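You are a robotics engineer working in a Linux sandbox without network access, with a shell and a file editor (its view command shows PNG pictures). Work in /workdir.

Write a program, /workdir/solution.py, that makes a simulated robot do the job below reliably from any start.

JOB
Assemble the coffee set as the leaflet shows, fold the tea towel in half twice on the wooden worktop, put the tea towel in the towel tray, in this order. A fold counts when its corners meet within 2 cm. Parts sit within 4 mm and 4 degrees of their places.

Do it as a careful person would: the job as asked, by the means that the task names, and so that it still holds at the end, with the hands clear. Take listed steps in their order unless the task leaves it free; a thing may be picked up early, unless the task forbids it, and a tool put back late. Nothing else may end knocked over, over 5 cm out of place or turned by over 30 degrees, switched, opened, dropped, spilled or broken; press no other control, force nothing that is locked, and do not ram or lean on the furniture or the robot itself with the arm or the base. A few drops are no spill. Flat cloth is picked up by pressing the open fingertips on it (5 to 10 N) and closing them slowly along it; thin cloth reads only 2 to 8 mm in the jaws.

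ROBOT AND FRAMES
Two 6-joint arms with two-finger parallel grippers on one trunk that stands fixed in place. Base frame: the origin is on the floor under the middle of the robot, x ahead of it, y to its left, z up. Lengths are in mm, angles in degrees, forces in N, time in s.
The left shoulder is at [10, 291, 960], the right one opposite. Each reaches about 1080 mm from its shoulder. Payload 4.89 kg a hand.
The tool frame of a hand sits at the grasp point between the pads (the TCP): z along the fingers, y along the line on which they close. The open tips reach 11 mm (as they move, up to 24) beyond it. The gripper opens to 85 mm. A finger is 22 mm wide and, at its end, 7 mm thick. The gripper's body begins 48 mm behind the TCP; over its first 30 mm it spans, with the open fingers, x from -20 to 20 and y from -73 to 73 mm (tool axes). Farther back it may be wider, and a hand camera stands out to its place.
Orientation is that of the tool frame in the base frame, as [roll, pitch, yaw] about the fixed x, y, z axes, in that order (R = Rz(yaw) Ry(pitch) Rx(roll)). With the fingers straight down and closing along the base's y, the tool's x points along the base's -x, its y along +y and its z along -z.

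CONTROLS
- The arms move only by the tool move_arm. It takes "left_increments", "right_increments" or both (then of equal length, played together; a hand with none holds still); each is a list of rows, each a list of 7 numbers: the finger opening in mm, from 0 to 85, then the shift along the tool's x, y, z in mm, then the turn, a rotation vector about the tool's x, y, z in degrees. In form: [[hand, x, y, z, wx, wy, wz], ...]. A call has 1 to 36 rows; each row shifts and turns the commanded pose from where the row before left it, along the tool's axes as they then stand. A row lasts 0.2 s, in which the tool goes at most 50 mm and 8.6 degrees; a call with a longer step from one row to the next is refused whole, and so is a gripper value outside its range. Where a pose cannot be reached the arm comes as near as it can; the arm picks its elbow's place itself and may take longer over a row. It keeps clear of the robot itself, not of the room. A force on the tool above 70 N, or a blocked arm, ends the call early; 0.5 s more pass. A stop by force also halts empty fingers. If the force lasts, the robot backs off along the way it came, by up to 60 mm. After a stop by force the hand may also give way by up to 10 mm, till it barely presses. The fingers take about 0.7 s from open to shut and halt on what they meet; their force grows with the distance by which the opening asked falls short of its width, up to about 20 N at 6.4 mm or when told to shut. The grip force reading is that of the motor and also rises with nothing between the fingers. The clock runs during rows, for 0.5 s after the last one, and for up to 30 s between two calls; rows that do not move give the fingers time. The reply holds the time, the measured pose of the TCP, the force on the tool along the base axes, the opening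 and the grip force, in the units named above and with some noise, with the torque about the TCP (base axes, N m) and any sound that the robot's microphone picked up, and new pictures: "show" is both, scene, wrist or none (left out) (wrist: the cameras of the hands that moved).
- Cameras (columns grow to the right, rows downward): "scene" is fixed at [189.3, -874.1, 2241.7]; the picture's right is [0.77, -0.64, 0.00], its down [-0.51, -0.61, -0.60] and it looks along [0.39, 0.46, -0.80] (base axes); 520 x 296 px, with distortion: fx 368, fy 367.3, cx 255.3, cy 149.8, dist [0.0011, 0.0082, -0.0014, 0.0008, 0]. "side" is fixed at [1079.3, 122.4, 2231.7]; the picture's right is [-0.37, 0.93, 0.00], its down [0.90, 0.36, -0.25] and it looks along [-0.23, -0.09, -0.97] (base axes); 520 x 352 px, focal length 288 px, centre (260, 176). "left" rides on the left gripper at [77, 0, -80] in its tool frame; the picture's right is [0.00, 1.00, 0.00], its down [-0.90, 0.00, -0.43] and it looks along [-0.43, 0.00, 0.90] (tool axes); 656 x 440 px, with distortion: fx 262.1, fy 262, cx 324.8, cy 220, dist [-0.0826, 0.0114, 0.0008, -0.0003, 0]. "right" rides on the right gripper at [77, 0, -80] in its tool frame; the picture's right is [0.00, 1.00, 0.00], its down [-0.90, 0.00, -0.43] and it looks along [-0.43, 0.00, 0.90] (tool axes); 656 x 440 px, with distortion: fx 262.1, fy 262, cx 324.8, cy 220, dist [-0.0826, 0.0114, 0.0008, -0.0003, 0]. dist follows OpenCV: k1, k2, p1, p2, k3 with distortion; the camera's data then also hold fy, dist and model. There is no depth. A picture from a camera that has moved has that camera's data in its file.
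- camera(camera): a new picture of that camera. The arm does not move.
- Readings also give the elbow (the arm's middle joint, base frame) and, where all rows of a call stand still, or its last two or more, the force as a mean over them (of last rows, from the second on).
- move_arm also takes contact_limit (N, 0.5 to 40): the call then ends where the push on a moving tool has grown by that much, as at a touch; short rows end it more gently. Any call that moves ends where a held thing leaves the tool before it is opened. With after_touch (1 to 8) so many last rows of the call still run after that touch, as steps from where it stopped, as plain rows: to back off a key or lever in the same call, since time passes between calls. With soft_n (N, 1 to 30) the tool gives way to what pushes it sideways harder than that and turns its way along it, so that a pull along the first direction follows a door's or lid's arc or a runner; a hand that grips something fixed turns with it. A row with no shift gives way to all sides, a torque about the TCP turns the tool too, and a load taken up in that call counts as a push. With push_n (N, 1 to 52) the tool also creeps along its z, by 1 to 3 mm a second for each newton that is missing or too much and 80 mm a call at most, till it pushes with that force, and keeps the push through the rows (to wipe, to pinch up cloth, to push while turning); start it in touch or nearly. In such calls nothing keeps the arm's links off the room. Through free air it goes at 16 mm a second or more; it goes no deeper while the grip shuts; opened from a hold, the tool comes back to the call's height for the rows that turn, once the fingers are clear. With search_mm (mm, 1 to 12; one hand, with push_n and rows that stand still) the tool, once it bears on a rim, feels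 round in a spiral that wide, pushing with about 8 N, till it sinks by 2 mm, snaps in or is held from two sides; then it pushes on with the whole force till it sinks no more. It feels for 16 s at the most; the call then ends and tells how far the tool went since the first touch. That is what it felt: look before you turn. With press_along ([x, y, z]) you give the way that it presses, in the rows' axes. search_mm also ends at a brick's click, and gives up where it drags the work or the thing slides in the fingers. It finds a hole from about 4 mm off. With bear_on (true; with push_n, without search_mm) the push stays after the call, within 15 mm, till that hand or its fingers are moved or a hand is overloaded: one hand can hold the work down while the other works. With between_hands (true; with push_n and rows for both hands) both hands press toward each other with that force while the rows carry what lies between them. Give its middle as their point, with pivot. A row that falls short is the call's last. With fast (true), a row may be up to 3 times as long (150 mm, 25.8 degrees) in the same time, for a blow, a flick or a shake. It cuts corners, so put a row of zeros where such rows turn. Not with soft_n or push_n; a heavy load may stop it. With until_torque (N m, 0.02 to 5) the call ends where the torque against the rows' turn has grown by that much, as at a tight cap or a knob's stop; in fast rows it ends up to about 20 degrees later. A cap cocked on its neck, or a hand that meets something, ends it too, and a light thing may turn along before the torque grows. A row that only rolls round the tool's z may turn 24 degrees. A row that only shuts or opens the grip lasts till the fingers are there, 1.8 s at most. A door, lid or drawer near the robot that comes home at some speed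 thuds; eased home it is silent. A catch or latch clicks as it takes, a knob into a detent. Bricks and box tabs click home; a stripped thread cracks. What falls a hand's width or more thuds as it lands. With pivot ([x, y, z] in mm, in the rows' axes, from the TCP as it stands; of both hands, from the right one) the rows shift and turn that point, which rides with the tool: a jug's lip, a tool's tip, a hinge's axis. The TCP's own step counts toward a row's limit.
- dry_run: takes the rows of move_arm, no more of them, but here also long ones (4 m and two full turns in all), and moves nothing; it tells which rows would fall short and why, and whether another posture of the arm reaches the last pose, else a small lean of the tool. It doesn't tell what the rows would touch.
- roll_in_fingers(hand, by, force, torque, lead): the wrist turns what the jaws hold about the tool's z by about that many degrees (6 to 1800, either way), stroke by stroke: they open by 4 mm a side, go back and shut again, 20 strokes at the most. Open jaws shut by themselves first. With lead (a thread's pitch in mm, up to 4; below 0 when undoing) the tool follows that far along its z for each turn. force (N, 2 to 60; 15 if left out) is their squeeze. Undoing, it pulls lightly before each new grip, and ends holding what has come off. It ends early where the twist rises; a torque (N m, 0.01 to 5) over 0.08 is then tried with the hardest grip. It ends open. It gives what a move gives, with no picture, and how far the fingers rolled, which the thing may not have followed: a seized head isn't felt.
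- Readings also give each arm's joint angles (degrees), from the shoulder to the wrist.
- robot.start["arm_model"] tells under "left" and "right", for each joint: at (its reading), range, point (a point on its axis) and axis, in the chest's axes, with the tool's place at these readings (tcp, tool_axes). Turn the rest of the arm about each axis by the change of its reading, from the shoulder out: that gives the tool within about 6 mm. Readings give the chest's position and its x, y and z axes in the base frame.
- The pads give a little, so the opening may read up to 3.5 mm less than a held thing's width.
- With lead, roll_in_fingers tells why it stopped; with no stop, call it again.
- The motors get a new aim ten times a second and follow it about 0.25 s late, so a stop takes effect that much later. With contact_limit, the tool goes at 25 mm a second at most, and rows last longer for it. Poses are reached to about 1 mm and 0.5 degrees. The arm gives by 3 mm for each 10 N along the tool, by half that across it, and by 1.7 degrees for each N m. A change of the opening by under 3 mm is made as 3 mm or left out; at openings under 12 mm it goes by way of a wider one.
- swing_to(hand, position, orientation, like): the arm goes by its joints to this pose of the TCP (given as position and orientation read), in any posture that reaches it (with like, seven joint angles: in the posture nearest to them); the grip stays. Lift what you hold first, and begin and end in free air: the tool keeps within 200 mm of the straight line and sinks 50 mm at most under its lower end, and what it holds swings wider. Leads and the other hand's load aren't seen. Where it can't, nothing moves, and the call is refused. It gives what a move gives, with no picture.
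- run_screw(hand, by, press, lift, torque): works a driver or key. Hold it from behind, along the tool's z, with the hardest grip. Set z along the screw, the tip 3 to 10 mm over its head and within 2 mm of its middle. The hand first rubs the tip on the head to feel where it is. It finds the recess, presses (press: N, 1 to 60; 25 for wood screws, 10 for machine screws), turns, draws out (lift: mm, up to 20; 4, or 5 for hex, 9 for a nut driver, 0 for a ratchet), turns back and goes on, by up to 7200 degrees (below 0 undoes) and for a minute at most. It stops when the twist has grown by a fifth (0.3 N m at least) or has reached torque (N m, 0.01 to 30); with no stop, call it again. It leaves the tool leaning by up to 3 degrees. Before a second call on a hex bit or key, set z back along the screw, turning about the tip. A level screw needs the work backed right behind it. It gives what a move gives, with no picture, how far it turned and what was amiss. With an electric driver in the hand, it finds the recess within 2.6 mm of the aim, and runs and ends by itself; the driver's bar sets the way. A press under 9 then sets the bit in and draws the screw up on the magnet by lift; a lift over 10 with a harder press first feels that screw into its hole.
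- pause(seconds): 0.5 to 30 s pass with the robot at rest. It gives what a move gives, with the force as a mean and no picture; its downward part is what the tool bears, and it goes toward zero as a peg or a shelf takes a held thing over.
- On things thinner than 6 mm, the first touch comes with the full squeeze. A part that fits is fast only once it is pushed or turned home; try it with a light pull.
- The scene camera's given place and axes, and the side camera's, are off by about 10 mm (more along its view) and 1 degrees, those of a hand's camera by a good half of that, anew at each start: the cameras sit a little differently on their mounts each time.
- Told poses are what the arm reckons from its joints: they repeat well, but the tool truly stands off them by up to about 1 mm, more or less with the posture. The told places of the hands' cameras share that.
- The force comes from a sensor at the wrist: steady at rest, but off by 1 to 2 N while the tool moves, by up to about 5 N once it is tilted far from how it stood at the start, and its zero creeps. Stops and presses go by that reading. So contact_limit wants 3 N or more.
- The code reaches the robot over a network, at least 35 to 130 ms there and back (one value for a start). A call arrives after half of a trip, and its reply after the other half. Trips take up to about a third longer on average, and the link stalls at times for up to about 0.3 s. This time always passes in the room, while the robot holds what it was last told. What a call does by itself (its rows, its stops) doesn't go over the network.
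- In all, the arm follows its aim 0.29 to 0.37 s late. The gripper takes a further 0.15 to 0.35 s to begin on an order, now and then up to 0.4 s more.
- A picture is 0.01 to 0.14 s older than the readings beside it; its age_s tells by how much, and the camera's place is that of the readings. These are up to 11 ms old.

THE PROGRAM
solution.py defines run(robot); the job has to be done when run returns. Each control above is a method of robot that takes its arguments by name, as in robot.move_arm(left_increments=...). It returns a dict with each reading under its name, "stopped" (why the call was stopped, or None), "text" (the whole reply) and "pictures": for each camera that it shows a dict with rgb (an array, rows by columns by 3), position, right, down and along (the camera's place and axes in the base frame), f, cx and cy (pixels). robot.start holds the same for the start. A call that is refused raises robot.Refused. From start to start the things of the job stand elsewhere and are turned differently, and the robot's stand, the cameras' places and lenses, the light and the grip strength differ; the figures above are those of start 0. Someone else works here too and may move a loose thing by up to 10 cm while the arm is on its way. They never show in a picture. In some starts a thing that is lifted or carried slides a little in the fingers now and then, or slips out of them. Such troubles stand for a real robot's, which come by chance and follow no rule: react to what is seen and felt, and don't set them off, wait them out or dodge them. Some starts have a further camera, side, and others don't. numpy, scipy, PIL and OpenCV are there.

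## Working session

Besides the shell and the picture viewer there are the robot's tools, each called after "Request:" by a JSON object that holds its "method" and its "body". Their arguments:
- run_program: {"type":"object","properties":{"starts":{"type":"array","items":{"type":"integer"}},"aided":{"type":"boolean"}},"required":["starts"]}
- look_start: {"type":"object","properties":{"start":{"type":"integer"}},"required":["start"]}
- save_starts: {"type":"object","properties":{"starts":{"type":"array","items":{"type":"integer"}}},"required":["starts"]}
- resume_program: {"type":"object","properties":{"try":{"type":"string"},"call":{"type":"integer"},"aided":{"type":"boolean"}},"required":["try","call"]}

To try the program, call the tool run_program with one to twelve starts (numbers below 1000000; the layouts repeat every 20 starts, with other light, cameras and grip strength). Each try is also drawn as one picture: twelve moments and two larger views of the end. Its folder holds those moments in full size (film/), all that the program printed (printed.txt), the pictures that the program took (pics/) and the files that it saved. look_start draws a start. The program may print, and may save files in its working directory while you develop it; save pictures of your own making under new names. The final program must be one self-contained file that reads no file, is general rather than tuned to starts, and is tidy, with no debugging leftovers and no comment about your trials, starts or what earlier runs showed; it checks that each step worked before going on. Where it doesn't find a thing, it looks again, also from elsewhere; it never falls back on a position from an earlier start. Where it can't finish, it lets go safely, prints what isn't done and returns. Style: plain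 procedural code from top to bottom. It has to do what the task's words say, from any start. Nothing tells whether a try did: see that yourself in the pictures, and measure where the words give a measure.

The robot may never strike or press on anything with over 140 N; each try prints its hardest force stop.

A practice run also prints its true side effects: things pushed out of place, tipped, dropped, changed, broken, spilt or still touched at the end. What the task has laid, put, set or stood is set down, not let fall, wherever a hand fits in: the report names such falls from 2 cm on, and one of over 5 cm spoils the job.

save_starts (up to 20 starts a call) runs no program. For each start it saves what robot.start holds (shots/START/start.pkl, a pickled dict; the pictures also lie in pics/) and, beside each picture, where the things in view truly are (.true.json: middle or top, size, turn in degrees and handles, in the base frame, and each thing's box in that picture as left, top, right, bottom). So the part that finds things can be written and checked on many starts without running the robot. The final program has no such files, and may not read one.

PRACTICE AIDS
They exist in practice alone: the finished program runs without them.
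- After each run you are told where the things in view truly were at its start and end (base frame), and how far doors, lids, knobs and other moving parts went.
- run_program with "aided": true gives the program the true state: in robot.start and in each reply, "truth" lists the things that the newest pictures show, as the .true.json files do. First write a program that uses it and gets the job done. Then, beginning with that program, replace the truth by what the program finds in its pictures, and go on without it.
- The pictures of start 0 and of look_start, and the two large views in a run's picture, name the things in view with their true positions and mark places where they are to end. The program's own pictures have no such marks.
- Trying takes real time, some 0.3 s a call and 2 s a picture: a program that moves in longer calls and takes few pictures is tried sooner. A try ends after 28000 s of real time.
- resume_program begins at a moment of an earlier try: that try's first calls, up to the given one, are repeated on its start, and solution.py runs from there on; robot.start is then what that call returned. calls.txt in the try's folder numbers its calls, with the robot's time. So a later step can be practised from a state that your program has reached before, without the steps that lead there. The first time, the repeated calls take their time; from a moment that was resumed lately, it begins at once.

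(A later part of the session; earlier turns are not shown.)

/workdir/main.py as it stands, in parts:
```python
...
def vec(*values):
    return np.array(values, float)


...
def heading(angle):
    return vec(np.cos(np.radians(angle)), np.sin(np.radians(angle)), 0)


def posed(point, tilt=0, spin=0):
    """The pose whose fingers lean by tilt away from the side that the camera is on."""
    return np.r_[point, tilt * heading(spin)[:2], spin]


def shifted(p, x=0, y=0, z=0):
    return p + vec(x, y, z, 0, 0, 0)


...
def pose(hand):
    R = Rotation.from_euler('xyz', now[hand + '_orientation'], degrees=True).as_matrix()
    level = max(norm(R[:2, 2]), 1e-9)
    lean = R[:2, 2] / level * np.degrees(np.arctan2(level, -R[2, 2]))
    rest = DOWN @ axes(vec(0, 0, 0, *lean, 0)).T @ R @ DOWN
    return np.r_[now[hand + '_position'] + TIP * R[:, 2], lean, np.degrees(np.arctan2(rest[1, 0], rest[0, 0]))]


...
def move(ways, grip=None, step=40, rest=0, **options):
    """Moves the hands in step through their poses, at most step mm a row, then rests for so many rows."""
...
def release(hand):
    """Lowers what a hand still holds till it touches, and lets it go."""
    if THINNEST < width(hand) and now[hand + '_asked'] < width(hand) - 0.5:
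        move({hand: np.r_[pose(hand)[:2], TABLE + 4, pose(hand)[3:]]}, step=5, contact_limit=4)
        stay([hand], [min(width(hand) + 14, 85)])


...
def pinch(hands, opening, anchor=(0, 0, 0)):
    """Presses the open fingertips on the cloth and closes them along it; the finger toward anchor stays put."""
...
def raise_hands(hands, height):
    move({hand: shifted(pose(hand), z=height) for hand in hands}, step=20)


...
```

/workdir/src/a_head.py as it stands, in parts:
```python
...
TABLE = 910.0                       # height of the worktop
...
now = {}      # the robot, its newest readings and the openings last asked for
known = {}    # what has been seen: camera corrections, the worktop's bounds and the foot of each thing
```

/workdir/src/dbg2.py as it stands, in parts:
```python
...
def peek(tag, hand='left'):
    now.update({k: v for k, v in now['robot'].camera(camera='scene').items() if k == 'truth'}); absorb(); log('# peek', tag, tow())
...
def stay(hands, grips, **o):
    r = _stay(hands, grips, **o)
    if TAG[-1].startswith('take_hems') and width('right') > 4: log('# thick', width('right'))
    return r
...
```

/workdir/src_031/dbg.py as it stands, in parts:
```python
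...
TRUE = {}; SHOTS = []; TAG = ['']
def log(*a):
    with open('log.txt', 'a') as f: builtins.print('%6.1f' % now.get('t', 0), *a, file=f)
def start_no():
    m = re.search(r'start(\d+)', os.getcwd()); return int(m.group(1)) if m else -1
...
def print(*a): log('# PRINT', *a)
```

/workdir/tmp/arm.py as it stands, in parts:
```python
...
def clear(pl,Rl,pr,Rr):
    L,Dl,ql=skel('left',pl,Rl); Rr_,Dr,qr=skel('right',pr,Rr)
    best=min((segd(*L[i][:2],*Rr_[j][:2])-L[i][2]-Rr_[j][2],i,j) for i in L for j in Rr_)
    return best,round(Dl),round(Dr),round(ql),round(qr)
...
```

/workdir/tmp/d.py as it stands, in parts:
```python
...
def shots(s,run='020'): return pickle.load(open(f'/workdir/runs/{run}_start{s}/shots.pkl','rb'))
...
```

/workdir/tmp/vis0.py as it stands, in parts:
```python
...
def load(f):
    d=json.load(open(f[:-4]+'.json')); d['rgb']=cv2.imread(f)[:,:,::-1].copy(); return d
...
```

```bash
cd /workdir && tail -22 runs/041_start846/log.txt | cut -c1-200; cat runs/041_start846/calls.txt | sed -n 30,56p | tr '\n' ';'; cat tmp/probe.py | head -30
```

```text
  18.2 # find_part [D,D,D,D,D,D] filter lid -> True cpu 0.4 err [-0.5  0.5] z[910.0, 937.0] tilt 0
  18.2 # find_part [D,D,D,D,D,D] milk pot -> True cpu 0.4 err [-0.5  1.5] z[910.0, 954.0] tilt 0
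  18.2 # find_board -> True cpu 0.9 
  18.2 # find_leaflet -> 975.50 cpu 0.0 [1074.0, -345.0, 1043.0]
  33.1 # see_towel -> (712,-101) (965,-97) (965,296) (721,299) cpu 0.2 TRUE (712,-104,1) (1013,-107,1) (1022,296,1) (721,298,1)
  47.9 # see_towel -> (562,-106) (845,-105) (844,295) (561,292) cpu 0.2 TRUE (560,-113,-25) (846,-108,1) (844,295,1) (556,289,-23)
  67.2 # pinch [left,right] 36 -> True cpu 0.0 [1.9, 1.9]
  72.4 # carry -> True cpu 0.0 
  81.2 # see_towel -> (561,-105) (701,-104) (699,299) (552,289) cpu 0.2 TRUE c0(-13,-113,-7) c1(+3,+3,7) c3(-13,289,-4) c2-c3(-6,-1,6) top 16 MAX 6
  92.4   play take_hems  True None ('right', '[573.  276.  913.2  87.9   0.2  90. ]', 'to', '[572.  275.8 913.   88.    0.   90. ]', 'F', [1.5, -0.8, 0.9], 'w', 50.4)
  94.3 # take_hems -> True cpu 0.0 2.4
 100.6 # pinch [left] 24 -> True cpu 0.0 [2.4]
 108.0 # carry -> True cpu 0.0 
 120.6 # fold_sideways -> True cpu 0.1 
 126.2 # see_stack -> (553,-118) (705,-117) (699,86) (541,76) cpu 0.1 TRUE c0(-9,-119,-5) c1(-1,+4,7) c2(-7,+2,7) c3(-2,+5,13) top 18 MAX 7
 140.3 # see_tray -> None cpu 0.0 ('[760.8 459.1 910. ]', '-1.6', [762.0, 459.0, 925.0], -91.0)
 145.3 # see_stack -> (631,-119) (781,-118) (776,85) (613,78) cpu 0.1 TRUE c0(66,-120,1) c1(+3,+4,11) c2(-5,+2,12) c3(+1,+6,17) top 18 MAX 8
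 150.6   play  True None ('left', '[695.1  76.7 917.2  -0.   -0.2  -0.2]', 'to', '[695.   77.1 917.    0.    0.    0. ]', 'F', [0.7, 0.2, -0.3], 'w', 38.1)
 154.8 # pinch [left] 38 -> True cpu 0.0 [8.0]
 171.9 # see_stack -> (645,356) (815,347) (810,555) (645,550) cpu 0.1 TRUE c0(95,345,5) c1(+4,+6,17) c2(-3,+5,18) c3(-4,+19,23) top 23 MAX 19
 171.9 # is_in_tray -> True cpu 0.1 
 174.3 # over
30 111.4 s move_arm;31 112.7 s move_arm;32 114.8 s move_arm;33 120.6 s move_arm;34 124.3 s move_arm;35 126.2 s move_arm;36 128.6 s move_arm;37 130.1 s move_arm;38 131.5 s move_arm;39 134.8 s move_arm;40 136.5 s move_arm;41 140.3 s move_arm;42 143.6 s move_arm;43 145.3 s move_arm;44 147.7 s move_arm;45 150.6 s move_arm;46 152.1 s move_arm;47 154.8 s move_arm;48 162.7 s move_arm;49 165.5 s move_arm;50 166.6 s move_arm;51 168.7 s move_arm;52 170.2 s move_arm;53 171.9 s move_arm;54 174.3 s move_arm;
def run(robot):
    np.set_printoptions(precision=1, suppress=True, linewidth=220)
    now.clear(); now.update(robot.start, robot=robot, left_asked=46, right_asked=0)
    def snap(n):
        r = robot.camera(camera='right'); cv2.imwrite(n+'.png', r['pictures']['right']['rgb'][..., ::-1])
        t = [k for k in r.get('truth', []) if k['name'] == 'tea towel']
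        print(n, now['t'], pose('right'), width('right'), now['right_force'], now['right_grasp_force'], t and t[0]['own_corners'][2:])
    snap('p0')
    now.update(robot.pause(seconds=1)); snap('p1')
    stay(['right'], [20]); snap('p2')
    stay(['right'], [0]); snap('p3')
    stay(['right'], [20]); move({'right': shifted(pose('right'), -2)}); snap('p4')
    stay(['right'], [0]); snap('p5')
```

```bash
cd /workdir && cat > tmp/lay.py <<'EOF'

def lay2(corners, way, opening=38, inn=5, anchor=(0, -1, 0), peeks=False, lean0=0):
    middle, turn = known['tray'], known['tray turn']
    spine = (corners[2] + corners[3]) / 2
    p = vec(spine[0], spine[1] - inn, TABLE + 1, 0, lean0, 0)
    move({'left': shifted(p, z=60)}, grip=opening, step=25)
    move({'left': shifted(p, z=6)}, step=6, contact_limit=6)
    peek('before')
    pinch(['left'], opening, anchor=anchor)
    peek('pinched')
    start = np.r_[pose('left')[:2], TABLE, 0, lean0, 0]
    lies = middle + np.clip((start[:3] - middle) @ heading(turn), -35, 35) * heading(turn)
    down = [np.r_[lies + y * heading(turn + 90) + (0, 0, z), l * heading(turn + 90)[:2], turn] for y, z, l in way]
    path = [shifted(start, z=30), shifted(start, z=way[0][1])] + down
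    if peeks:
        for k, q in enumerate(path):
            move({'left': q}, step=14); peek('way %d' % k); log('  ', TRUE['tea towel']['own_corners'])
    else:
        move({'left': path}, step=14); peek('down')
    stay(['left'], [24]); peek('open')
    raise_hands(['left'], 120); peek('END')
BASE = ((-140, 130, 0), (-55, 130, 0), (35, 80, 0), (78, 22, 0))
exec(open('/workdir/tmp/layvars.py').read())
def run(robot):
    no = int(os.getcwd().split('/')[-1][:3]); src = glob.glob('/workdir/runs/04[01]_start%d' % start_no())[0]
    now.clear(); now.update(robot.start, robot=robot, left_asked=85, right_asked=85)
    known.update(pickle.load(open(src + '/shots.pkl', 'rb'))['known'])
    c = re.findall(r'see_stack -> (.*?) cpu', open(src + '/log.txt').read())[1]
    corners = np.c_[np.array(re.findall(r'-?\d+', c), float).reshape(4, 2), [TABLE + 8] * 4]
    v = VARS[(no - FIRST) % len(VARS)]; log('# VAR', v)
    lay2(corners, **v)
import glob
EOF
cat > tmp/layvars.py <<'EOF'
FIRST = 42
VARS = [dict(way=BASE, peeks=True),
        dict(way=((-140, 130, 0), (-55, 130, 20), (35, 80, 35), (78, 25, 35))),
        dict(way=((-140, 130, 0), (-55, 130, -25), (35, 80, -45), (78, 30, -45))),
        dict(way=BASE, opening=30, inn=1),
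        dict(way=BASE, anchor=(0, 0, 0)),
        dict(way=BASE, opening=56, inn=14)]
EOF
./mk.sh src/dbg.py src/dbg2.py tmp/lay.py
```

```text
988 main.py
```

Request:
{"method": "resume_program", "body": {"try": "041_start846", "call": 43, "aided": true}}

```text
start 846: the program ran to its end; ended at 173 s after 22 calls; force stops 0; side effects: none; picture: runs/042_start846/film.png
truly, at the start (base frame, mm): serving board middle [795.0, -364.0, 916.0], turned -99.0 degrees; tasting glass middle [906.0, -289.0, 945.0], turned -164.0 degrees; filter saucer middle [816.0, -512.0, 919.0], turned 9.0 degrees; filter chamber middle [808.0, -159.0, 936.0], turned 131.0 degrees; filter press middle [692.0, -501.0, 931.0], turned 27.0 degrees; filter lid middle [898.0, -374.0, 923.0], turned -174.0 degrees; milk pot middle [658.0, -427.0, 932.0], turned -5.0 degrees; tea towel middle [870.0, 101.0, 911.0], its own corners [[712.0, -104.0, 911.0], [1013.0, -107.0, 911.0], [1022.0, 296.0, 911.0], [721.0, 298.0, 911.0]], 100% lying open; wooden worktop top [890.0, -9.0, 910.0], turned -90.0 degrees; towel tray top [762.0, 459.0, 914.0], turned -91.0 degrees
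truly, at the end (base frame, mm): serving board middle [795.0, -364.0, 916.0], turned -99.0 degrees; tasting glass middle [906.0, -289.0, 945.0], turned -164.0 degrees; filter saucer middle [816.0, -512.0, 919.0], turned 9.0 degrees; filter chamber middle [808.0, -159.0, 936.0], turned 131.0 degrees; filter press middle [692.0, -501.0, 931.0], turned 27.0 degrees; filter lid middle [898.0, -374.0, 923.0], turned -174.0 degrees; milk pot middle [658.0, -427.0, 932.0], turned -5.0 degrees; tea towel middle [729.0, 451.0, 918.0], its own corners [[659.0, 348.0, 915.0], [663.0, 352.0, 927.0], [656.0, 353.0, 928.0], [652.0, 370.0, 932.0]], 27% lying open; wooden worktop top [890.0, -9.0, 910.0], turned -90.0 degrees; towel tray top [762.0, 459.0, 914.0], turned -91.0 degrees; towel tray middle [762.0, 459.0, 925.0], turned -91.0 degrees; washing-up liquid middle [1120.0, 380.0, 1022.0], turned -90.0 degrees
truly, parts that move: top sink unit drawer slides from 0 (shut) to 475 (open) mm: 0 at the start, 0 to 0 on the way, 0 at the end; second sink unit drawer slides from 0 (shut) to 475 (open) mm: 0 at the start, 0 to 0 on the way, 0 at the end; third sink unit drawer slides from 0 (shut) to 475 (open) mm: 0 at the start, 0 to 0 on the way, 0 at the end
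```

```bash
cd /workdir && cat runs/042_start846/log.txt | cut -c1-200
```

```text
 145.3 # VAR {'way': ((-140, 130, 0), (-55, 130, 0), (35, 80, 0), (78, 22, 0)), 'peeks': True}
 150.6   play  True None ('left', '[694.8  76.  916.5  -0.4   0.2   0.3]', 'to', '[694.5  76.5 917.    0.    0.    0. ]', 'F', [0.6, 0.5, -0.3], 'w', 38.1)
 150.6 # peek before TRUE c0(66,-120,1) c1(+3,+4,11) c2(-5,+2,12) c3(+1,+6,17) top 18 MAX 8
 154.8 # pinch [left] 38 -> True cpu 0.0 [8.0]
 154.8 # peek pinched TRUE c0(66,-120,1) c1(+2,+3,11) c2(-5,+1,12) c3(+1,+6,17) top 28 MAX 8
 156.0 # peek way 0 TRUE c0(67,-124,1) c1(+2,+4,11) c2(-5,+1,12) c3(+0,+6,17) top 38 MAX 8
 156.0    [[641.0, -124.0, 911.0], [643.0, -120.0, 921.0], [636.0, -123.0, 922.0], [641.0, -118.0, 927.0]]
 158.3 # peek way 1 TRUE c0(64,-46,1) c1(+3,+3,11) c2(-4,+1,12) c3(-3,+9,18) top 142 MAX 9
 158.3    [[638.0, -46.0, 911.0], [641.0, -43.0, 921.0], [634.0, -45.0, 922.0], [635.0, -37.0, 928.0]]
 162.9 # peek way 2 TRUE c0(81,225,1) c1(+3,+3,11) c2(-5,+1,12) c3(-3,+9,18) top 143 MAX 9
 162.9    [[655.0, 225.0, 911.0], [658.0, 228.0, 921.0], [650.0, 226.0, 922.0], [652.0, 234.0, 928.0]]
 165.0 # peek way 3 TRUE c0(86,272,1) c1(+3,+2,11) c2(-4,+0,12) c3(-6,+12,18) top 141 MAX 13
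 165.0    [[660.0, 272.0, 911.0], [663.0, 274.0, 921.0], [656.0, 272.0, 922.0], [654.0, 284.0, 928.0]]
 167.4 # peek way 4 TRUE c0(84,341,5) c1(+5,+4,17) c2(-3,+5,19) c3(-6,+22,22) top 92 MAX 23
 167.4    [[658.0, 341.0, 915.0], [663.0, 345.0, 927.0], [655.0, 346.0, 929.0], [652.0, 363.0, 932.0]]
 169.3 # peek way 5 TRUE c0(85,349,5) c1(+4,+3,17) c2(-3,+5,19) c3(-7,+21,22) top 35 MAX 22
 169.3    [[659.0, 349.0, 915.0], [663.0, 352.0, 927.0], [656.0, 354.0, 929.0], [652.0, 370.0, 932.0]]
 170.7 # peek open TRUE c0(85,348,5) c1(+4,+4,17) c2(-3,+5,18) c3(-7,+22,22) top 23 MAX 23
 172.8 # peek END TRUE c0(85,348,5) c1(+4,+4,17) c2(-3,+5,18) c3(-7,+22,22) top 23 MAX 23
```

Request:
{"method": "resume_program", "body": {"try": "041_start846", "call": 43, "aided": true}}

```text
start 846: the program ran to its end; ended at 169 s after 13 calls; force stops 0; side effects: none; picture: runs/043_start846/film.png
truly, at the start (base frame, mm): serving board middle [795.0, -364.0, 916.0], turned -99.0 degrees; tasting glass middle [906.0, -289.0, 945.0], turned -164.0 degrees; filter saucer middle [816.0, -512.0, 919.0], turned 9.0 degrees; filter chamber middle [808.0, -159.0, 936.0], turned 131.0 degrees; filter press middle [692.0, -501.0, 931.0], turned 27.0 degrees; filter lid middle [898.0, -374.0, 923.0], turned -174.0 degrees; milk pot middle [658.0, -427.0, 932.0], turned -5.0 degrees; tea towel middle [870.0, 101.0, 911.0], its own corners [[712.0, -104.0, 911.0], [1013.0, -107.0, 911.0], [1022.0, 296.0, 911.0], [721.0, 298.0, 911.0]], 100% lying open; wooden worktop top [890.0, -9.0, 910.0], turned -90.0 degrees; towel tray top [762.0, 459.0, 914.0], turned -91.0 degrees
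truly, at the end (base frame, mm): serving board middle [795.0, -364.0, 916.0], turned -99.0 degrees; tasting glass middle [906.0, -289.0, 945.0], turned -164.0 degrees; filter saucer middle [816.0, -512.0, 919.0], turned 9.0 degrees; filter chamber middle [808.0, -159.0, 936.0], turned 131.0 degrees; filter press middle [692.0, -501.0, 931.0], turned 27.0 degrees; filter lid middle [898.0, -374.0, 923.0], turned -174.0 degrees; milk pot middle [658.0, -427.0, 932.0], turned -5.0 degrees; tea towel middle [728.0, 464.0, 918.0], its own corners [[657.0, 364.0, 915.0], [661.0, 367.0, 927.0], [653.0, 367.0, 927.0], [651.0, 382.0, 933.0]], 27% lying open; wooden worktop top [890.0, -9.0, 910.0], turned -90.0 degrees; towel tray top [762.0, 459.0, 914.0], turned -91.0 degrees; towel tray middle [762.0, 459.0, 925.0], turned -91.0 degrees; washing-up liquid middle [1120.0, 380.0, 1022.0], turned -90.0 degrees
truly, parts that move: top sink unit drawer slides from 0 (shut) to 475 (open) mm: 0 at the start, 0 to 0 on the way, 0 at the end; second sink unit drawer slides from 0 (shut) to 475 (open) mm: 0 at the start, 0 to 0 on the way, 0 at the end
```

Request:
{"method": "resume_program", "body": {"try": "041_start846", "call": 43, "aided": true}}

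```text
start 846: the program ran to its end; ended at 169 s after 13 calls; force stops 0; side effects: none; picture: runs/044_start846/film.png
truly, at the start (base frame, mm): serving board middle [795.0, -364.0, 916.0], turned -99.0 degrees; tasting glass middle [906.0, -289.0, 945.0], turned -164.0 degrees; filter saucer middle [816.0, -512.0, 919.0], turned 9.0 degrees; filter chamber middle [808.0, -159.0, 936.0], turned 131.0 degrees; filter press middle [692.0, -501.0, 931.0], turned 27.0 degrees; filter lid middle [898.0, -374.0, 923.0], turned -174.0 degrees; milk pot middle [658.0, -427.0, 932.0], turned -5.0 degrees; tea towel middle [870.0, 101.0, 911.0], its own corners [[712.0, -104.0, 911.0], [1013.0, -107.0, 911.0], [1022.0, 296.0, 911.0], [721.0, 298.0, 911.0]], 100% lying open; wooden worktop top [890.0, -9.0, 910.0], turned -90.0 degrees; towel tray top [762.0, 459.0, 914.0], turned -91.0 degrees
truly, at the end (base frame, mm): serving board middle [795.0, -364.0, 916.0], turned -99.0 degrees; tasting glass middle [906.0, -289.0, 945.0], turned -164.0 degrees; filter saucer middle [816.0, -512.0, 919.0], turned 9.0 degrees; filter chamber middle [808.0, -159.0, 936.0], turned 131.0 degrees; filter press middle [692.0, -501.0, 931.0], turned 27.0 degrees; filter lid middle [898.0, -374.0, 923.0], turned -174.0 degrees; milk pot middle [658.0, -427.0, 932.0], turned -5.0 degrees; tea towel middle [735.0, 453.0, 918.0], its own corners [[668.0, 347.0, 915.0], [672.0, 352.0, 927.0], [666.0, 352.0, 929.0], [663.0, 368.0, 933.0]], 27% lying open; wooden worktop top [890.0, -9.0, 910.0], turned -90.0 degrees; towel tray top [762.0, 459.0, 914.0], turned -91.0 degrees; towel tray middle [762.0, 459.0, 925.0], turned -91.0 degrees; washing-up liquid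 middle [1120.0, 380.0, 1022.0], turned -90.0 degrees
truly, parts that move: top sink unit drawer slides from 0 (shut) to 475 (open) mm: 0 at the start, 0 to 0 on the way, 0 at the end; second sink unit drawer slides from 0 (shut) to 475 (open) mm: 0 at the start, 0 to 0 on the way, 0 at the end
```

Request:
{"method": "resume_program", "body": {"try": "041_start846", "call": 43, "aided": true}}

```text
start 846: the program ran to its end; ended at 169 s after 13 calls; force stops 0; side effects: none; picture: runs/045_start846/film.png
truly, at the start (base frame, mm): serving board middle [795.0, -364.0, 916.0], turned -99.0 degrees; tasting glass middle [906.0, -289.0, 945.0], turned -164.0 degrees; filter saucer middle [816.0, -512.0, 919.0], turned 9.0 degrees; filter chamber middle [808.0, -159.0, 936.0], turned 131.0 degrees; filter press middle [692.0, -501.0, 931.0], turned 27.0 degrees; filter lid middle [898.0, -374.0, 923.0], turned -174.0 degrees; milk pot middle [658.0, -427.0, 932.0], turned -5.0 degrees; tea towel middle [870.0, 101.0, 911.0], its own corners [[712.0, -104.0, 911.0], [1013.0, -107.0, 911.0], [1022.0, 296.0, 911.0], [721.0, 298.0, 911.0]], 100% lying open; wooden worktop top [890.0, -9.0, 910.0], turned -90.0 degrees; towel tray top [762.0, 459.0, 914.0], turned -91.0 degrees
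truly, at the end (base frame, mm): serving board middle [795.0, -364.0, 916.0], turned -99.0 degrees; tasting glass middle [906.0, -289.0, 945.0], turned -164.0 degrees; filter saucer middle [816.0, -512.0, 919.0], turned 9.0 degrees; filter chamber middle [808.0, -159.0, 936.0], turned 131.0 degrees; filter press middle [692.0, -501.0, 931.0], turned 27.0 degrees; filter lid middle [898.0, -374.0, 923.0], turned -174.0 degrees; milk pot middle [658.0, -427.0, 932.0], turned -5.0 degrees; tea towel middle [732.0, 455.0, 918.0], its own corners [[661.0, 353.0, 915.0], [665.0, 357.0, 927.0], [659.0, 357.0, 929.0], [662.0, 368.0, 932.0]], 27% lying open; wooden worktop top [890.0, -9.0, 910.0], turned -90.0 degrees; towel tray top [762.0, 459.0, 914.0], turned -91.0 degrees; towel tray middle [762.0, 459.0, 925.0], turned -91.0 degrees; washing-up liquid middle [1120.0, 380.0, 1022.0], turned -90.0 degrees
truly, parts that move: top sink unit drawer slides from 0 (shut) to 475 (open) mm: 0 at the start, 0 to 0 on the way, 0 at the end; second sink unit drawer slides from 0 (shut) to 475 (open) mm: 0 at the start, 0 to 0 on the way, 0 at the end
```

Request:
{"method": "resume_program", "body": {"try": "041_start846", "call": 43, "aided": true}}

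```text
start 846: the program ran to its end; ended at 175 s after 13 calls; force stops 0; side effects: none; picture: runs/046_start846/film.png
truly, at the start (base frame, mm): serving board middle [795.0, -364.0, 916.0], turned -99.0 degrees; tasting glass middle [906.0, -289.0, 945.0], turned -164.0 degrees; filter saucer middle [816.0, -512.0, 919.0], turned 9.0 degrees; filter chamber middle [808.0, -159.0, 936.0], turned 131.0 degrees; filter press middle [692.0, -501.0, 931.0], turned 27.0 degrees; filter lid middle [898.0, -374.0, 923.0], turned -174.0 degrees; milk pot middle [658.0, -427.0, 932.0], turned -5.0 degrees; tea towel middle [870.0, 101.0, 911.0], its own corners [[712.0, -104.0, 911.0], [1013.0, -107.0, 911.0], [1022.0, 296.0, 911.0], [721.0, 298.0, 911.0]], 100% lying open; wooden worktop top [890.0, -9.0, 910.0], turned -90.0 degrees; towel tray top [762.0, 459.0, 914.0], turned -91.0 degrees
truly, at the end (base frame, mm): serving board middle [795.0, -364.0, 916.0], turned -99.0 degrees; tasting glass middle [906.0, -289.0, 945.0], turned -164.0 degrees; filter saucer middle [816.0, -512.0, 919.0], turned 9.0 degrees; filter chamber middle [808.0, -159.0, 936.0], turned 131.0 degrees; filter press middle [692.0, -501.0, 931.0], turned 27.0 degrees; filter lid middle [898.0, -374.0, 923.0], turned -174.0 degrees; milk pot middle [658.0, -427.0, 932.0], turned -5.0 degrees; tea towel middle [730.0, 450.0, 918.0], its own corners [[659.0, 347.0, 915.0], [664.0, 351.0, 927.0], [657.0, 351.0, 928.0], [653.0, 368.0, 932.0]], 27% lying open; wooden worktop top [890.0, -9.0, 910.0], turned -90.0 degrees; towel tray top [762.0, 459.0, 914.0], turned -91.0 degrees; towel tray middle [762.0, 459.0, 925.0], turned -91.0 degrees; washing-up liquid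 middle [1120.0, 380.0, 1022.0], turned -90.0 degrees
truly, parts that move: top sink unit drawer slides from 0 (shut) to 475 (open) mm: 0 at the start, 0 to 0 on the way, 0 at the end; second sink unit drawer slides from 0 (shut) to 475 (open) mm: 0 at the start, 0 to 0 on the way, 0 at the end
```

Request:
{"method": "resume_program", "body": {"try": "041_start846", "call": 43, "aided": true}}

```text
start 846: the program ran to its end; ended at 169 s after 13 calls; force stops 0; side effects: none; picture: runs/047_start846/film.png
truly, at the start (base frame, mm): serving board middle [795.0, -364.0, 916.0], turned -99.0 degrees; tasting glass middle [906.0, -289.0, 945.0], turned -164.0 degrees; filter saucer middle [816.0, -512.0, 919.0], turned 9.0 degrees; filter chamber middle [808.0, -159.0, 936.0], turned 131.0 degrees; filter press middle [692.0, -501.0, 931.0], turned 27.0 degrees; filter lid middle [898.0, -374.0, 923.0], turned -174.0 degrees; milk pot middle [658.0, -427.0, 932.0], turned -5.0 degrees; tea towel middle [870.0, 101.0, 911.0], its own corners [[712.0, -104.0, 911.0], [1013.0, -107.0, 911.0], [1022.0, 296.0, 911.0], [721.0, 298.0, 911.0]], 100% lying open; wooden worktop top [890.0, -9.0, 910.0], turned -90.0 degrees; towel tray top [762.0, 459.0, 914.0], turned -91.0 degrees
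truly, at the end (base frame, mm): serving board middle [795.0, -364.0, 916.0], turned -99.0 degrees; tasting glass middle [906.0, -289.0, 945.0], turned -164.0 degrees; filter saucer middle [816.0, -512.0, 919.0], turned 9.0 degrees; filter chamber middle [808.0, -159.0, 936.0], turned 131.0 degrees; filter press middle [692.0, -501.0, 931.0], turned 27.0 degrees; filter lid middle [898.0, -374.0, 923.0], turned -174.0 degrees; milk pot middle [658.0, -427.0, 932.0], turned -5.0 degrees; tea towel middle [734.0, 484.0, 919.0], its own corners [[662.0, 388.0, 915.0], [665.0, 390.0, 925.0], [658.0, 385.0, 926.0], [664.0, 392.0, 931.0]], 27% lying open; wooden worktop top [890.0, -9.0, 910.0], turned -90.0 degrees; towel tray top [762.0, 459.0, 914.0], turned -91.0 degrees; towel tray middle [762.0, 459.0, 925.0], turned -91.0 degrees; washing-up liquid middle [1120.0, 380.0, 1022.0], turned -90.0 degrees
truly, parts that move: top sink unit drawer slides from 0 (shut) to 475 (open) mm: 0 at the start, 0 to 0 on the way, 0 at the end; second sink unit drawer slides from 0 (shut) to 475 (open) mm: 0 at the start, 0 to 0 on the way, 0 at the end
```

```bash
cd /workdir; for r in 043 044 045 046 047; do cat runs/${r}_start846/log.txt | grep -v "play\|over" | cut -c1-200; done
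```

```text
 145.3 # VAR {'way': ((-140, 130, 0), (-55, 130, 20), (35, 80, 35), (78, 25, 35))}
 150.6 # peek before TRUE c0(66,-120,1) c1(+3,+4,11) c2(-5,+2,12) c3(+1,+6,17) top 18 MAX 8
 154.8 # pinch [left] 38 -> True cpu 0.0 [8.3]
 154.8 # peek pinched TRUE c0(66,-119,1) c1(+2,+3,11) c2(-5,+0,12) c3(+1,+5,17) top 26 MAX 8
 165.6 # peek down TRUE c0(83,364,5) c1(+4,+3,17) c2(-4,+3,17) c3(-6,+18,23) top 38 MAX 19
 167.0 # peek open TRUE c0(83,364,5) c1(+4,+3,17) c2(-4,+3,17) c3(-6,+18,23) top 23 MAX 19
 169.1 # peek END TRUE c0(83,364,5) c1(+4,+3,17) c2(-4,+3,17) c3(-6,+18,23) top 23 MAX 19
 145.3 # VAR {'way': ((-140, 130, 0), (-55, 130, -25), (35, 80, -45), (78, 30, -45))}
 150.5 # peek before TRUE c0(66,-120,1) c1(+3,+4,11) c2(-5,+2,12) c3(+1,+6,17) top 18 MAX 8
 154.7 # pinch [left] 38 -> True cpu 0.0 [7.7]
 154.7 # peek pinched TRUE c0(66,-120,1) c1(+2,+3,11) c2(-5,+1,12) c3(+1,+5,17) top 27 MAX 7
 165.6 # peek down TRUE c0(94,347,5) c1(+5,+5,17) c2(-2,+6,19) c3(-4,+21,23) top 41 MAX 21
 166.9 # peek open TRUE c0(94,347,5) c1(+4,+5,17) c2(-2,+5,19) c3(-5,+21,23) top 27 MAX 22
 169.1 # peek END TRUE c0(94,347,5) c1(+4,+5,17) c2(-2,+5,19) c3(-5,+21,23) top 23 MAX 22
 145.3 # VAR {'way': ((-140, 130, 0), (-55, 130, 0), (35, 80, 0), (78, 22, 0)), 'opening': 30, 'inn': 1}
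 150.5 # peek before TRUE c0(66,-120,1) c1(+2,+4,11) c2(-5,+2,12) c3(+1,+6,17) top 18 MAX 7
 154.8 # pinch [left] 30 -> True cpu 0.0 [5.1]
 154.8 # peek pinched TRUE c0(68,-120,1) c1(+2,+3,11) c2(-5,+1,12) c3(+0,+6,17) top 28 MAX 7
 165.4 # peek down TRUE c0(87,353,5) c1(+4,+4,17) c2(-1,+5,19) c3(+1,+15,22) top 39 MAX 15
 166.9 # peek open TRUE c0(87,353,5) c1(+4,+4,17) c2(-2,+4,19) c3(+1,+15,22) top 23 MAX 15
 169.1 # peek END TRUE c0(87,353,5) c1(+4,+4,17) c2(-2,+4,19) c3(+1,+15,22) top 23 MAX 15
 145.3 # VAR {'way': ((-140, 130, 0), (-55, 130, 0), (35, 80, 0), (78, 22, 0)), 'anchor': (0, 0, 0)}
 150.6 # peek before TRUE c0(66,-120,1) c1(+3,+4,11) c2(-5,+2,12) c3(+1,+6,17) top 18 MAX 8
 160.8 # pinch [left] 38 -> True cpu 0.1 [8.0]
 160.8 # peek pinched TRUE c0(65,-105,1) c1(+2,+3,11) c2(-5,+1,12) c3(-1,+7,17) top 31 MAX 7
 171.4 # peek down TRUE c0(85,347,5) c1(+5,+4,18) c2(-2,+4,19) c3(-6,+22,22) top 33 MAX 23
 172.7 # peek open TRUE c0(85,347,5) c1(+5,+4,17) c2(-2,+4,18) c3(-6,+21,22) top 23 MAX 22
 174.9 # peek END TRUE c0(85,347,5) c1(+5,+4,17) c2(-2,+4,18) c3(-6,+21,22) top 23 MAX 22
 145.3 # VAR {'way': ((-140, 130, 0), (-55, 130, 0), (35, 80, 0), (78, 22, 0)), 'opening': 56, 'inn': 14}
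 150.5 # peek before TRUE c0(66,-120,1) c1(+3,+4,11) c2(-5,+2,12) c3(+1,+6,17) top 18 MAX 8
 154.7 # pinch [left] 56 -> True cpu 0.0 [6.4]
 154.7 # peek pinched TRUE c0(67,-119,1) c1(+2,+3,11) c2(-5,+1,12) c3(+1,+5,17) top 28 MAX 7
 165.8 # peek down TRUE c0(88,388,5) c1(+3,+3,15) c2(-4,-2,16) c3(+2,+5,21) top 46 MAX 9
 167.1 # peek open TRUE c0(88,387,5) c1(+3,+3,15) c2(-4,-2,16) c3(+2,+5,21) top 45 MAX 9
 169.3 # peek END TRUE c0(88,388,5) c1(+3,+2,15) c2(-4,-3,16) c3(+2,+4,21) top 30 MAX 9
```

```bash
cd /workdir && ls runs/047_start846 runs/047_start846/film; cat crop.py mont.py | head -30
```

```text
runs/047_start846:
calls.txt
film
film.png
log.txt
pics
printed.txt
solution.py

runs/047_start846/film:
00_144s.png
01_151s.png
02_151s.png
03_155s.png
04_166s.png
05_166s.png
06_166s.png
07_166s.png
08_167s.png
09_169s.png
10_169s.png
11_169s.png
import sys,cv2,numpy as np
out,cols,sc,x0,y0,x1,y1=sys.argv[1],int(sys.argv[2]),float(sys.argv[3]),*map(int,sys.argv[4:8])
T=[]
for f in sys.argv[8:]:
    im=cv2.imread(f)[::-1,::-1][y0:y1,x0:x1]
    im=cv2.resize(im,None,fx=sc,fy=sc,interpolation=cv2.INTER_CUBIC)
    cv2.putText(im,f.split('/')[-3][4:]+' '+f.split('/')[-1][:5],(3,14),0,0.5,(0,255,255)); T.append(im)
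while len(T)%cols: T.append(T[0]*0)
cv2.imwrite(out,np.vstack([np.hstack(T[i:i+cols]) for i in range(0,len(T),cols)]))
import sys, cv2, numpy as np
def mont(out, files, cols=3, scale=1.0, rot=False, label=True):
    ims=[]
    for f in files:
        im=cv2.imread(f) if isinstance(f,str) else f
        if rot: im=im[::-1,::-1].copy()
        if scale!=1: im=cv2.resize(im,None,fx=scale,fy=scale,interpolation=cv2.INTER_CUBIC if scale>1 else cv2.INTER_AREA)
        im=np.ascontiguousarray(im)
        if label and isinstance(f,str): cv2.putText(im,f.split('/')[-1][:-4],(4,14),0,0.45,(0,255,255),1)
        ims.append(im)
    h=max(i.shape[0] for i in ims); w=max(i.shape[1] for i in ims)
    rows=(len(ims)+cols-1)//cols
    M=np.zeros((rows*h,cols*w,3),np.uint8)
    for k,im in enumerate(ims):
        if im.ndim==2: im=cv2.cvtColor(im,cv2.COLOR_GRAY2BGR)
        M[k//cols*h:k//cols*h+im.shape[0],k%cols*w:k%cols*w+im.shape[1]]=im
    cv2.imwrite(out,M)
if __name__=='__main__':
    mont(sys.argv[1], sys.argv[5:], int(sys.argv[2]), float(sys.argv[3]), sys.argv[4]=='r')
```

View /workdir/runs/047_start846/film.png

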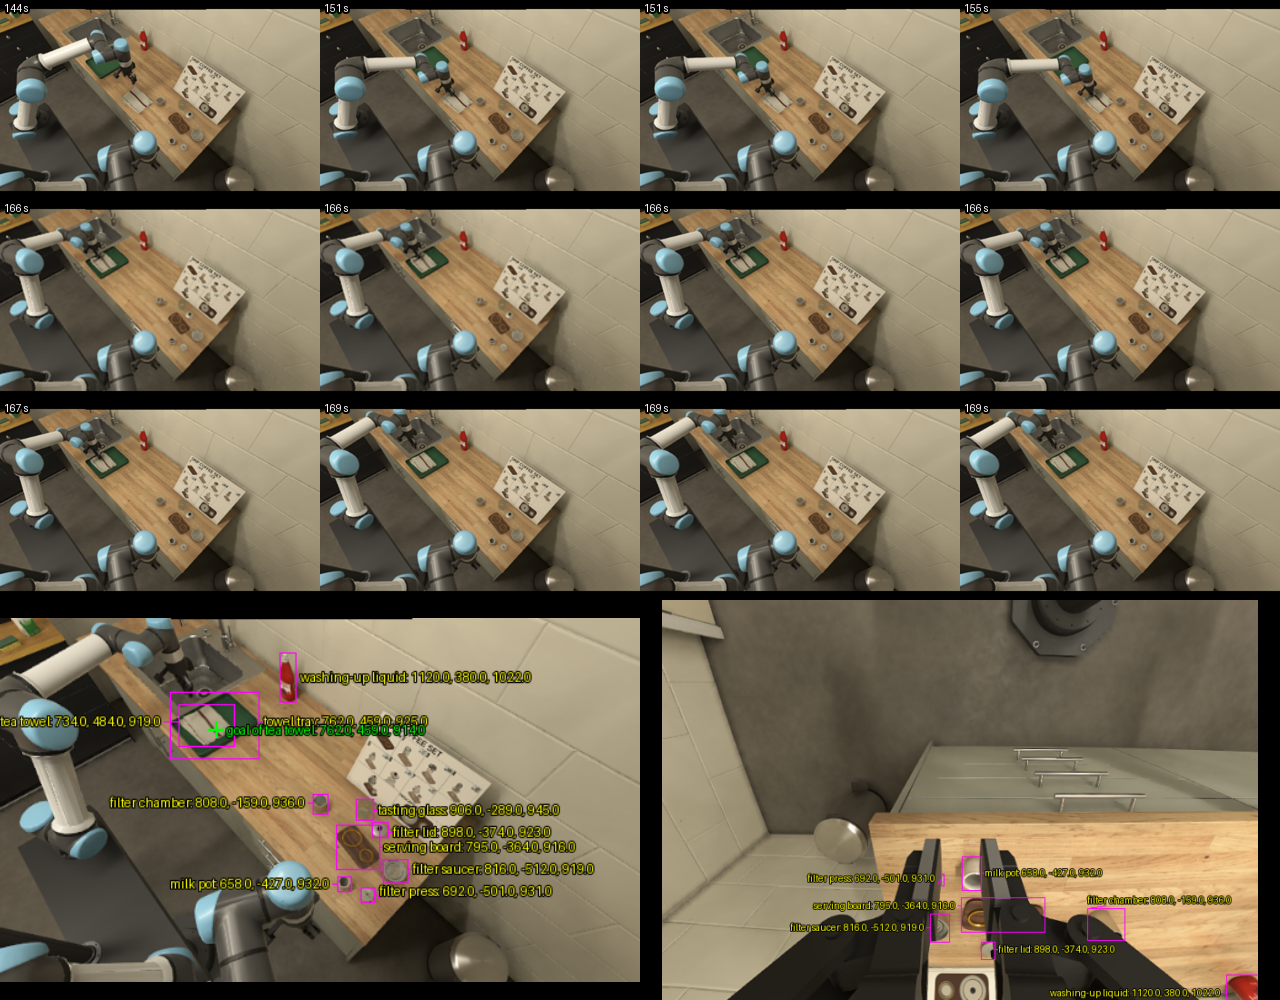

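```bash
cd /workdir && ls -l --time-style=full-iso runs/04[2-7]_start846/{solution.py,film.png} | awk '{print $7,$9}' | sort; nproc
```

```text
00:00:00.000000000 runs/042_start846/film.png
00:00:00.000000000 runs/043_start846/film.png
00:00:00.000000000 runs/044_start846/film.png
00:00:00.000000000 runs/045_start846/film.png
00:00:00.000000000 runs/046_start846/film.png
00:00:00.000000000 runs/047_start846/film.png
12:21:30.606164955 runs/042_start846/solution.py
12:30:36.600982081 runs/043_start846/solution.py
12:32:35.888793913 runs/044_start846/solution.py
12:34:49.914438474 runs/045_start846/solution.py
12:38:42.157766678 runs/046_start846/solution.py
12:42:56.261656647 runs/047_start846/solution.py
2
```

```bash
cd /workdir && cat > tmp/var.py <<'EOF'

def assemble(): pass
V = start_no()//20 % 4
BASE = ((-140, 130), (-55, 130), (35, 80), (78, 22))
OPEN, INN, TRAY_WAY = [(56, 14, ((-140, 130), (-55, 130), (15, 80), (48, 24))),
                       (38, 5, ((-140, 165), (-30, 165), (10, 125), (45, 80), (78, 22))),
                       (46, 9, ((-140, 145), (-40, 145), (30, 80), (64, 22))),
                       (30, 1, ((-140, 150), (-35, 150), (45, 80), (84, 22)))][V]
def lay_in_tray(corners):
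    middle, turn = known['tray'], known['tray turn']
    spine = (corners[2] + corners[3]) / 2
    p = vec(spine[0], spine[1] - INN, TABLE + 1, 0, 0, 0)
    move({'left': shifted(p, z=60)}, grip=OPEN, step=25)
    move({'left': shifted(p, z=6)}, step=6, contact_limit=6)
    lies = corners.mean(0)
    if pinch(['left'], OPEN, anchor=(0, -1, 0)):
        start = posed((*pose('left')[:2], TABLE))
        lies = middle + np.clip((start[:3] - middle) @ heading(turn), -35, 35) * heading(turn)
        down = [posed(lies + y * heading(turn + 90) + (0, 0, z), 0, turn) for y, z in TRAY_WAY]
        if not move({'left': [shifted(start, z=30), shifted(start, z=TRAY_WAY[0][1])] + down}, step=14):
            release('left')
            lies = vec(*pose('left')[:2], TABLE) - (0, 80, 0)
    stay(['left'], [24])
    raise_hands(['left'], 120)
    return lies
EOF
./mk.sh src/dbg.py src/dbg2.py tmp/var.py
cat > tmp/tab2.py <<'EOF'
import re,glob,sys,numpy as np
NV=int(sys.argv[1])
rows=[]
for run in sys.argv[2:]:
  for f in sorted(glob.glob(f'runs/{run}_start*/log.txt')):
    L=open(f).read(); no=int(re.search(r'start(\d+)',f).group(1))
    num=lambda s:[int(x) for x in re.findall(r'(?<![c\d])[-+]?\d+',re.sub(r'c\d(-c\d)?','',s))]
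    st=[num(s) for s in re.findall(r'see_stack -> .*TRUE (.*)',L)]
    if len(st)<3: print(no,'incomplete',re.findall('PRINT.*',L)); continue
    ty=float(re.search(r"see_tray -> None cpu \S+ \('\[\s*\S+\s+(\S+)",L).group(1))
    w=re.findall(r'pinch \[left\] \d+ -> \w+ cpu \S+ \[([\d.]+)',L)
    g=lambda s:' '.join('(%+3d,%+3d)'%(s[k],s[k+1]) for k in (3,6,9))+' M%2d'%s[-1]
    rows.append((no//20%NV,no,'w',w[-1],g(st[1]),'|',g(st[-1]),'| d2 %+d d3 (%+d,%+d)'%(st[-1][7]-st[1][7],st[-1][9]-st[1][9],st[-1][10]-st[1][10]),'c0y %+d top %d>%d n%d'%(st[-1][1]-ty,st[1][-2],st[-1][-2],len(st)),*re.findall('PRINT.*',L)))
for r in sorted(rows): print(*r)
EOF
python3 tmp/tab2.py 2 041
```

```text
988 main.py
882 incomplete ['PRINT Not done: put the tea towel in the tray (the tea towel was not found folded twice).']
0 840 w 3.1 ( +4, +2) ( -1, -2) ( +5, +1) M 7 | ( +2, +2) ( +0, +0) ( -1,+12) M12 | d2 +2 d3 (-6,+11) c0y -102 top 19>23 n3
0 842 w 7.9 ( +6, +3) ( +1, +3) ( +6, +5) M 8 | ( +8, +2) ( +4, +3) ( +1,+18) M18 | d2 +0 d3 (-5,+13) c0y -115 top 20>26 n3
0 846 w 8.0 ( +3, +4) ( -5, +2) ( +1, +6) M 8 | ( +4, +6) ( -3, +5) ( -4,+19) M19 | d2 +3 d3 (-5,+13) c0y -114 top 18>23 n3
0 880 w 7.2 ( +0, +3) ( -5,-10) ( +0, -2) M14 | ( +2, +1) ( +3, -2) ( +8,+12) M15 | d2 +8 d3 (+8,+14) c0y -98 top 27>32 n3
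0 886 w 7.6 ( +6, +2) ( +5, -3) (+10, +0) M10 | ( +5, +3) ( +6, +2) ( +3,+16) M16 | d2 +5 d3 (-7,+16) c0y -105 top 19>25 n3
1 860 w 5.6 ( +5, +1) ( +3, -1) ( +8, +2) M 8 | ( +4, +5) ( +0, +3) ( +0,+11) M11 | d2 +4 d3 (-8,+9) c0y -102 top 21>23 n3
1 862 w 7.7 ( +4, +3) ( -2, -6) ( +3,-11) M14 | ( +3, +4) (+10, -9) ( +2, +5) M16 | d2 -3 d3 (-1,+16) c0y -113 top 22>25 n3
1 866 w 3.5 ( +3, +4) ( -7, -3) ( -4, +2) M12 | ( +5, +5) ( +0, +3) ( +0,+14) M14 | d2 +6 d3 (+4,+12) c0y -102 top 19>24 n3
1 900 w 6.5 ( +1, +3) ( -4,-13) ( +1,-10) M17 | ( -2,+10) ( -3,-11) ( -5, -1) M21 | d2 +2 d3 (-6,+9) c0y -97 top 18>28 n3
1 902 w 3.0 ( +2, +6) ( -2, -3) ( +3, +0) M10 | ( +0, +4) ( +4, +1) ( +6,+10) M12 | d2 +4 d3 (+3,+10) c0y -104 top 20>27 n3
1 906 w 7.1 ( +3, +5) ( +1, -6) ( +1, -2) M11 | ( +7, +5) ( +6, +0) ( +5,+13) M14 | d2 +6 d3 (+4,+15) c0y -106 top 19>25 n3
```

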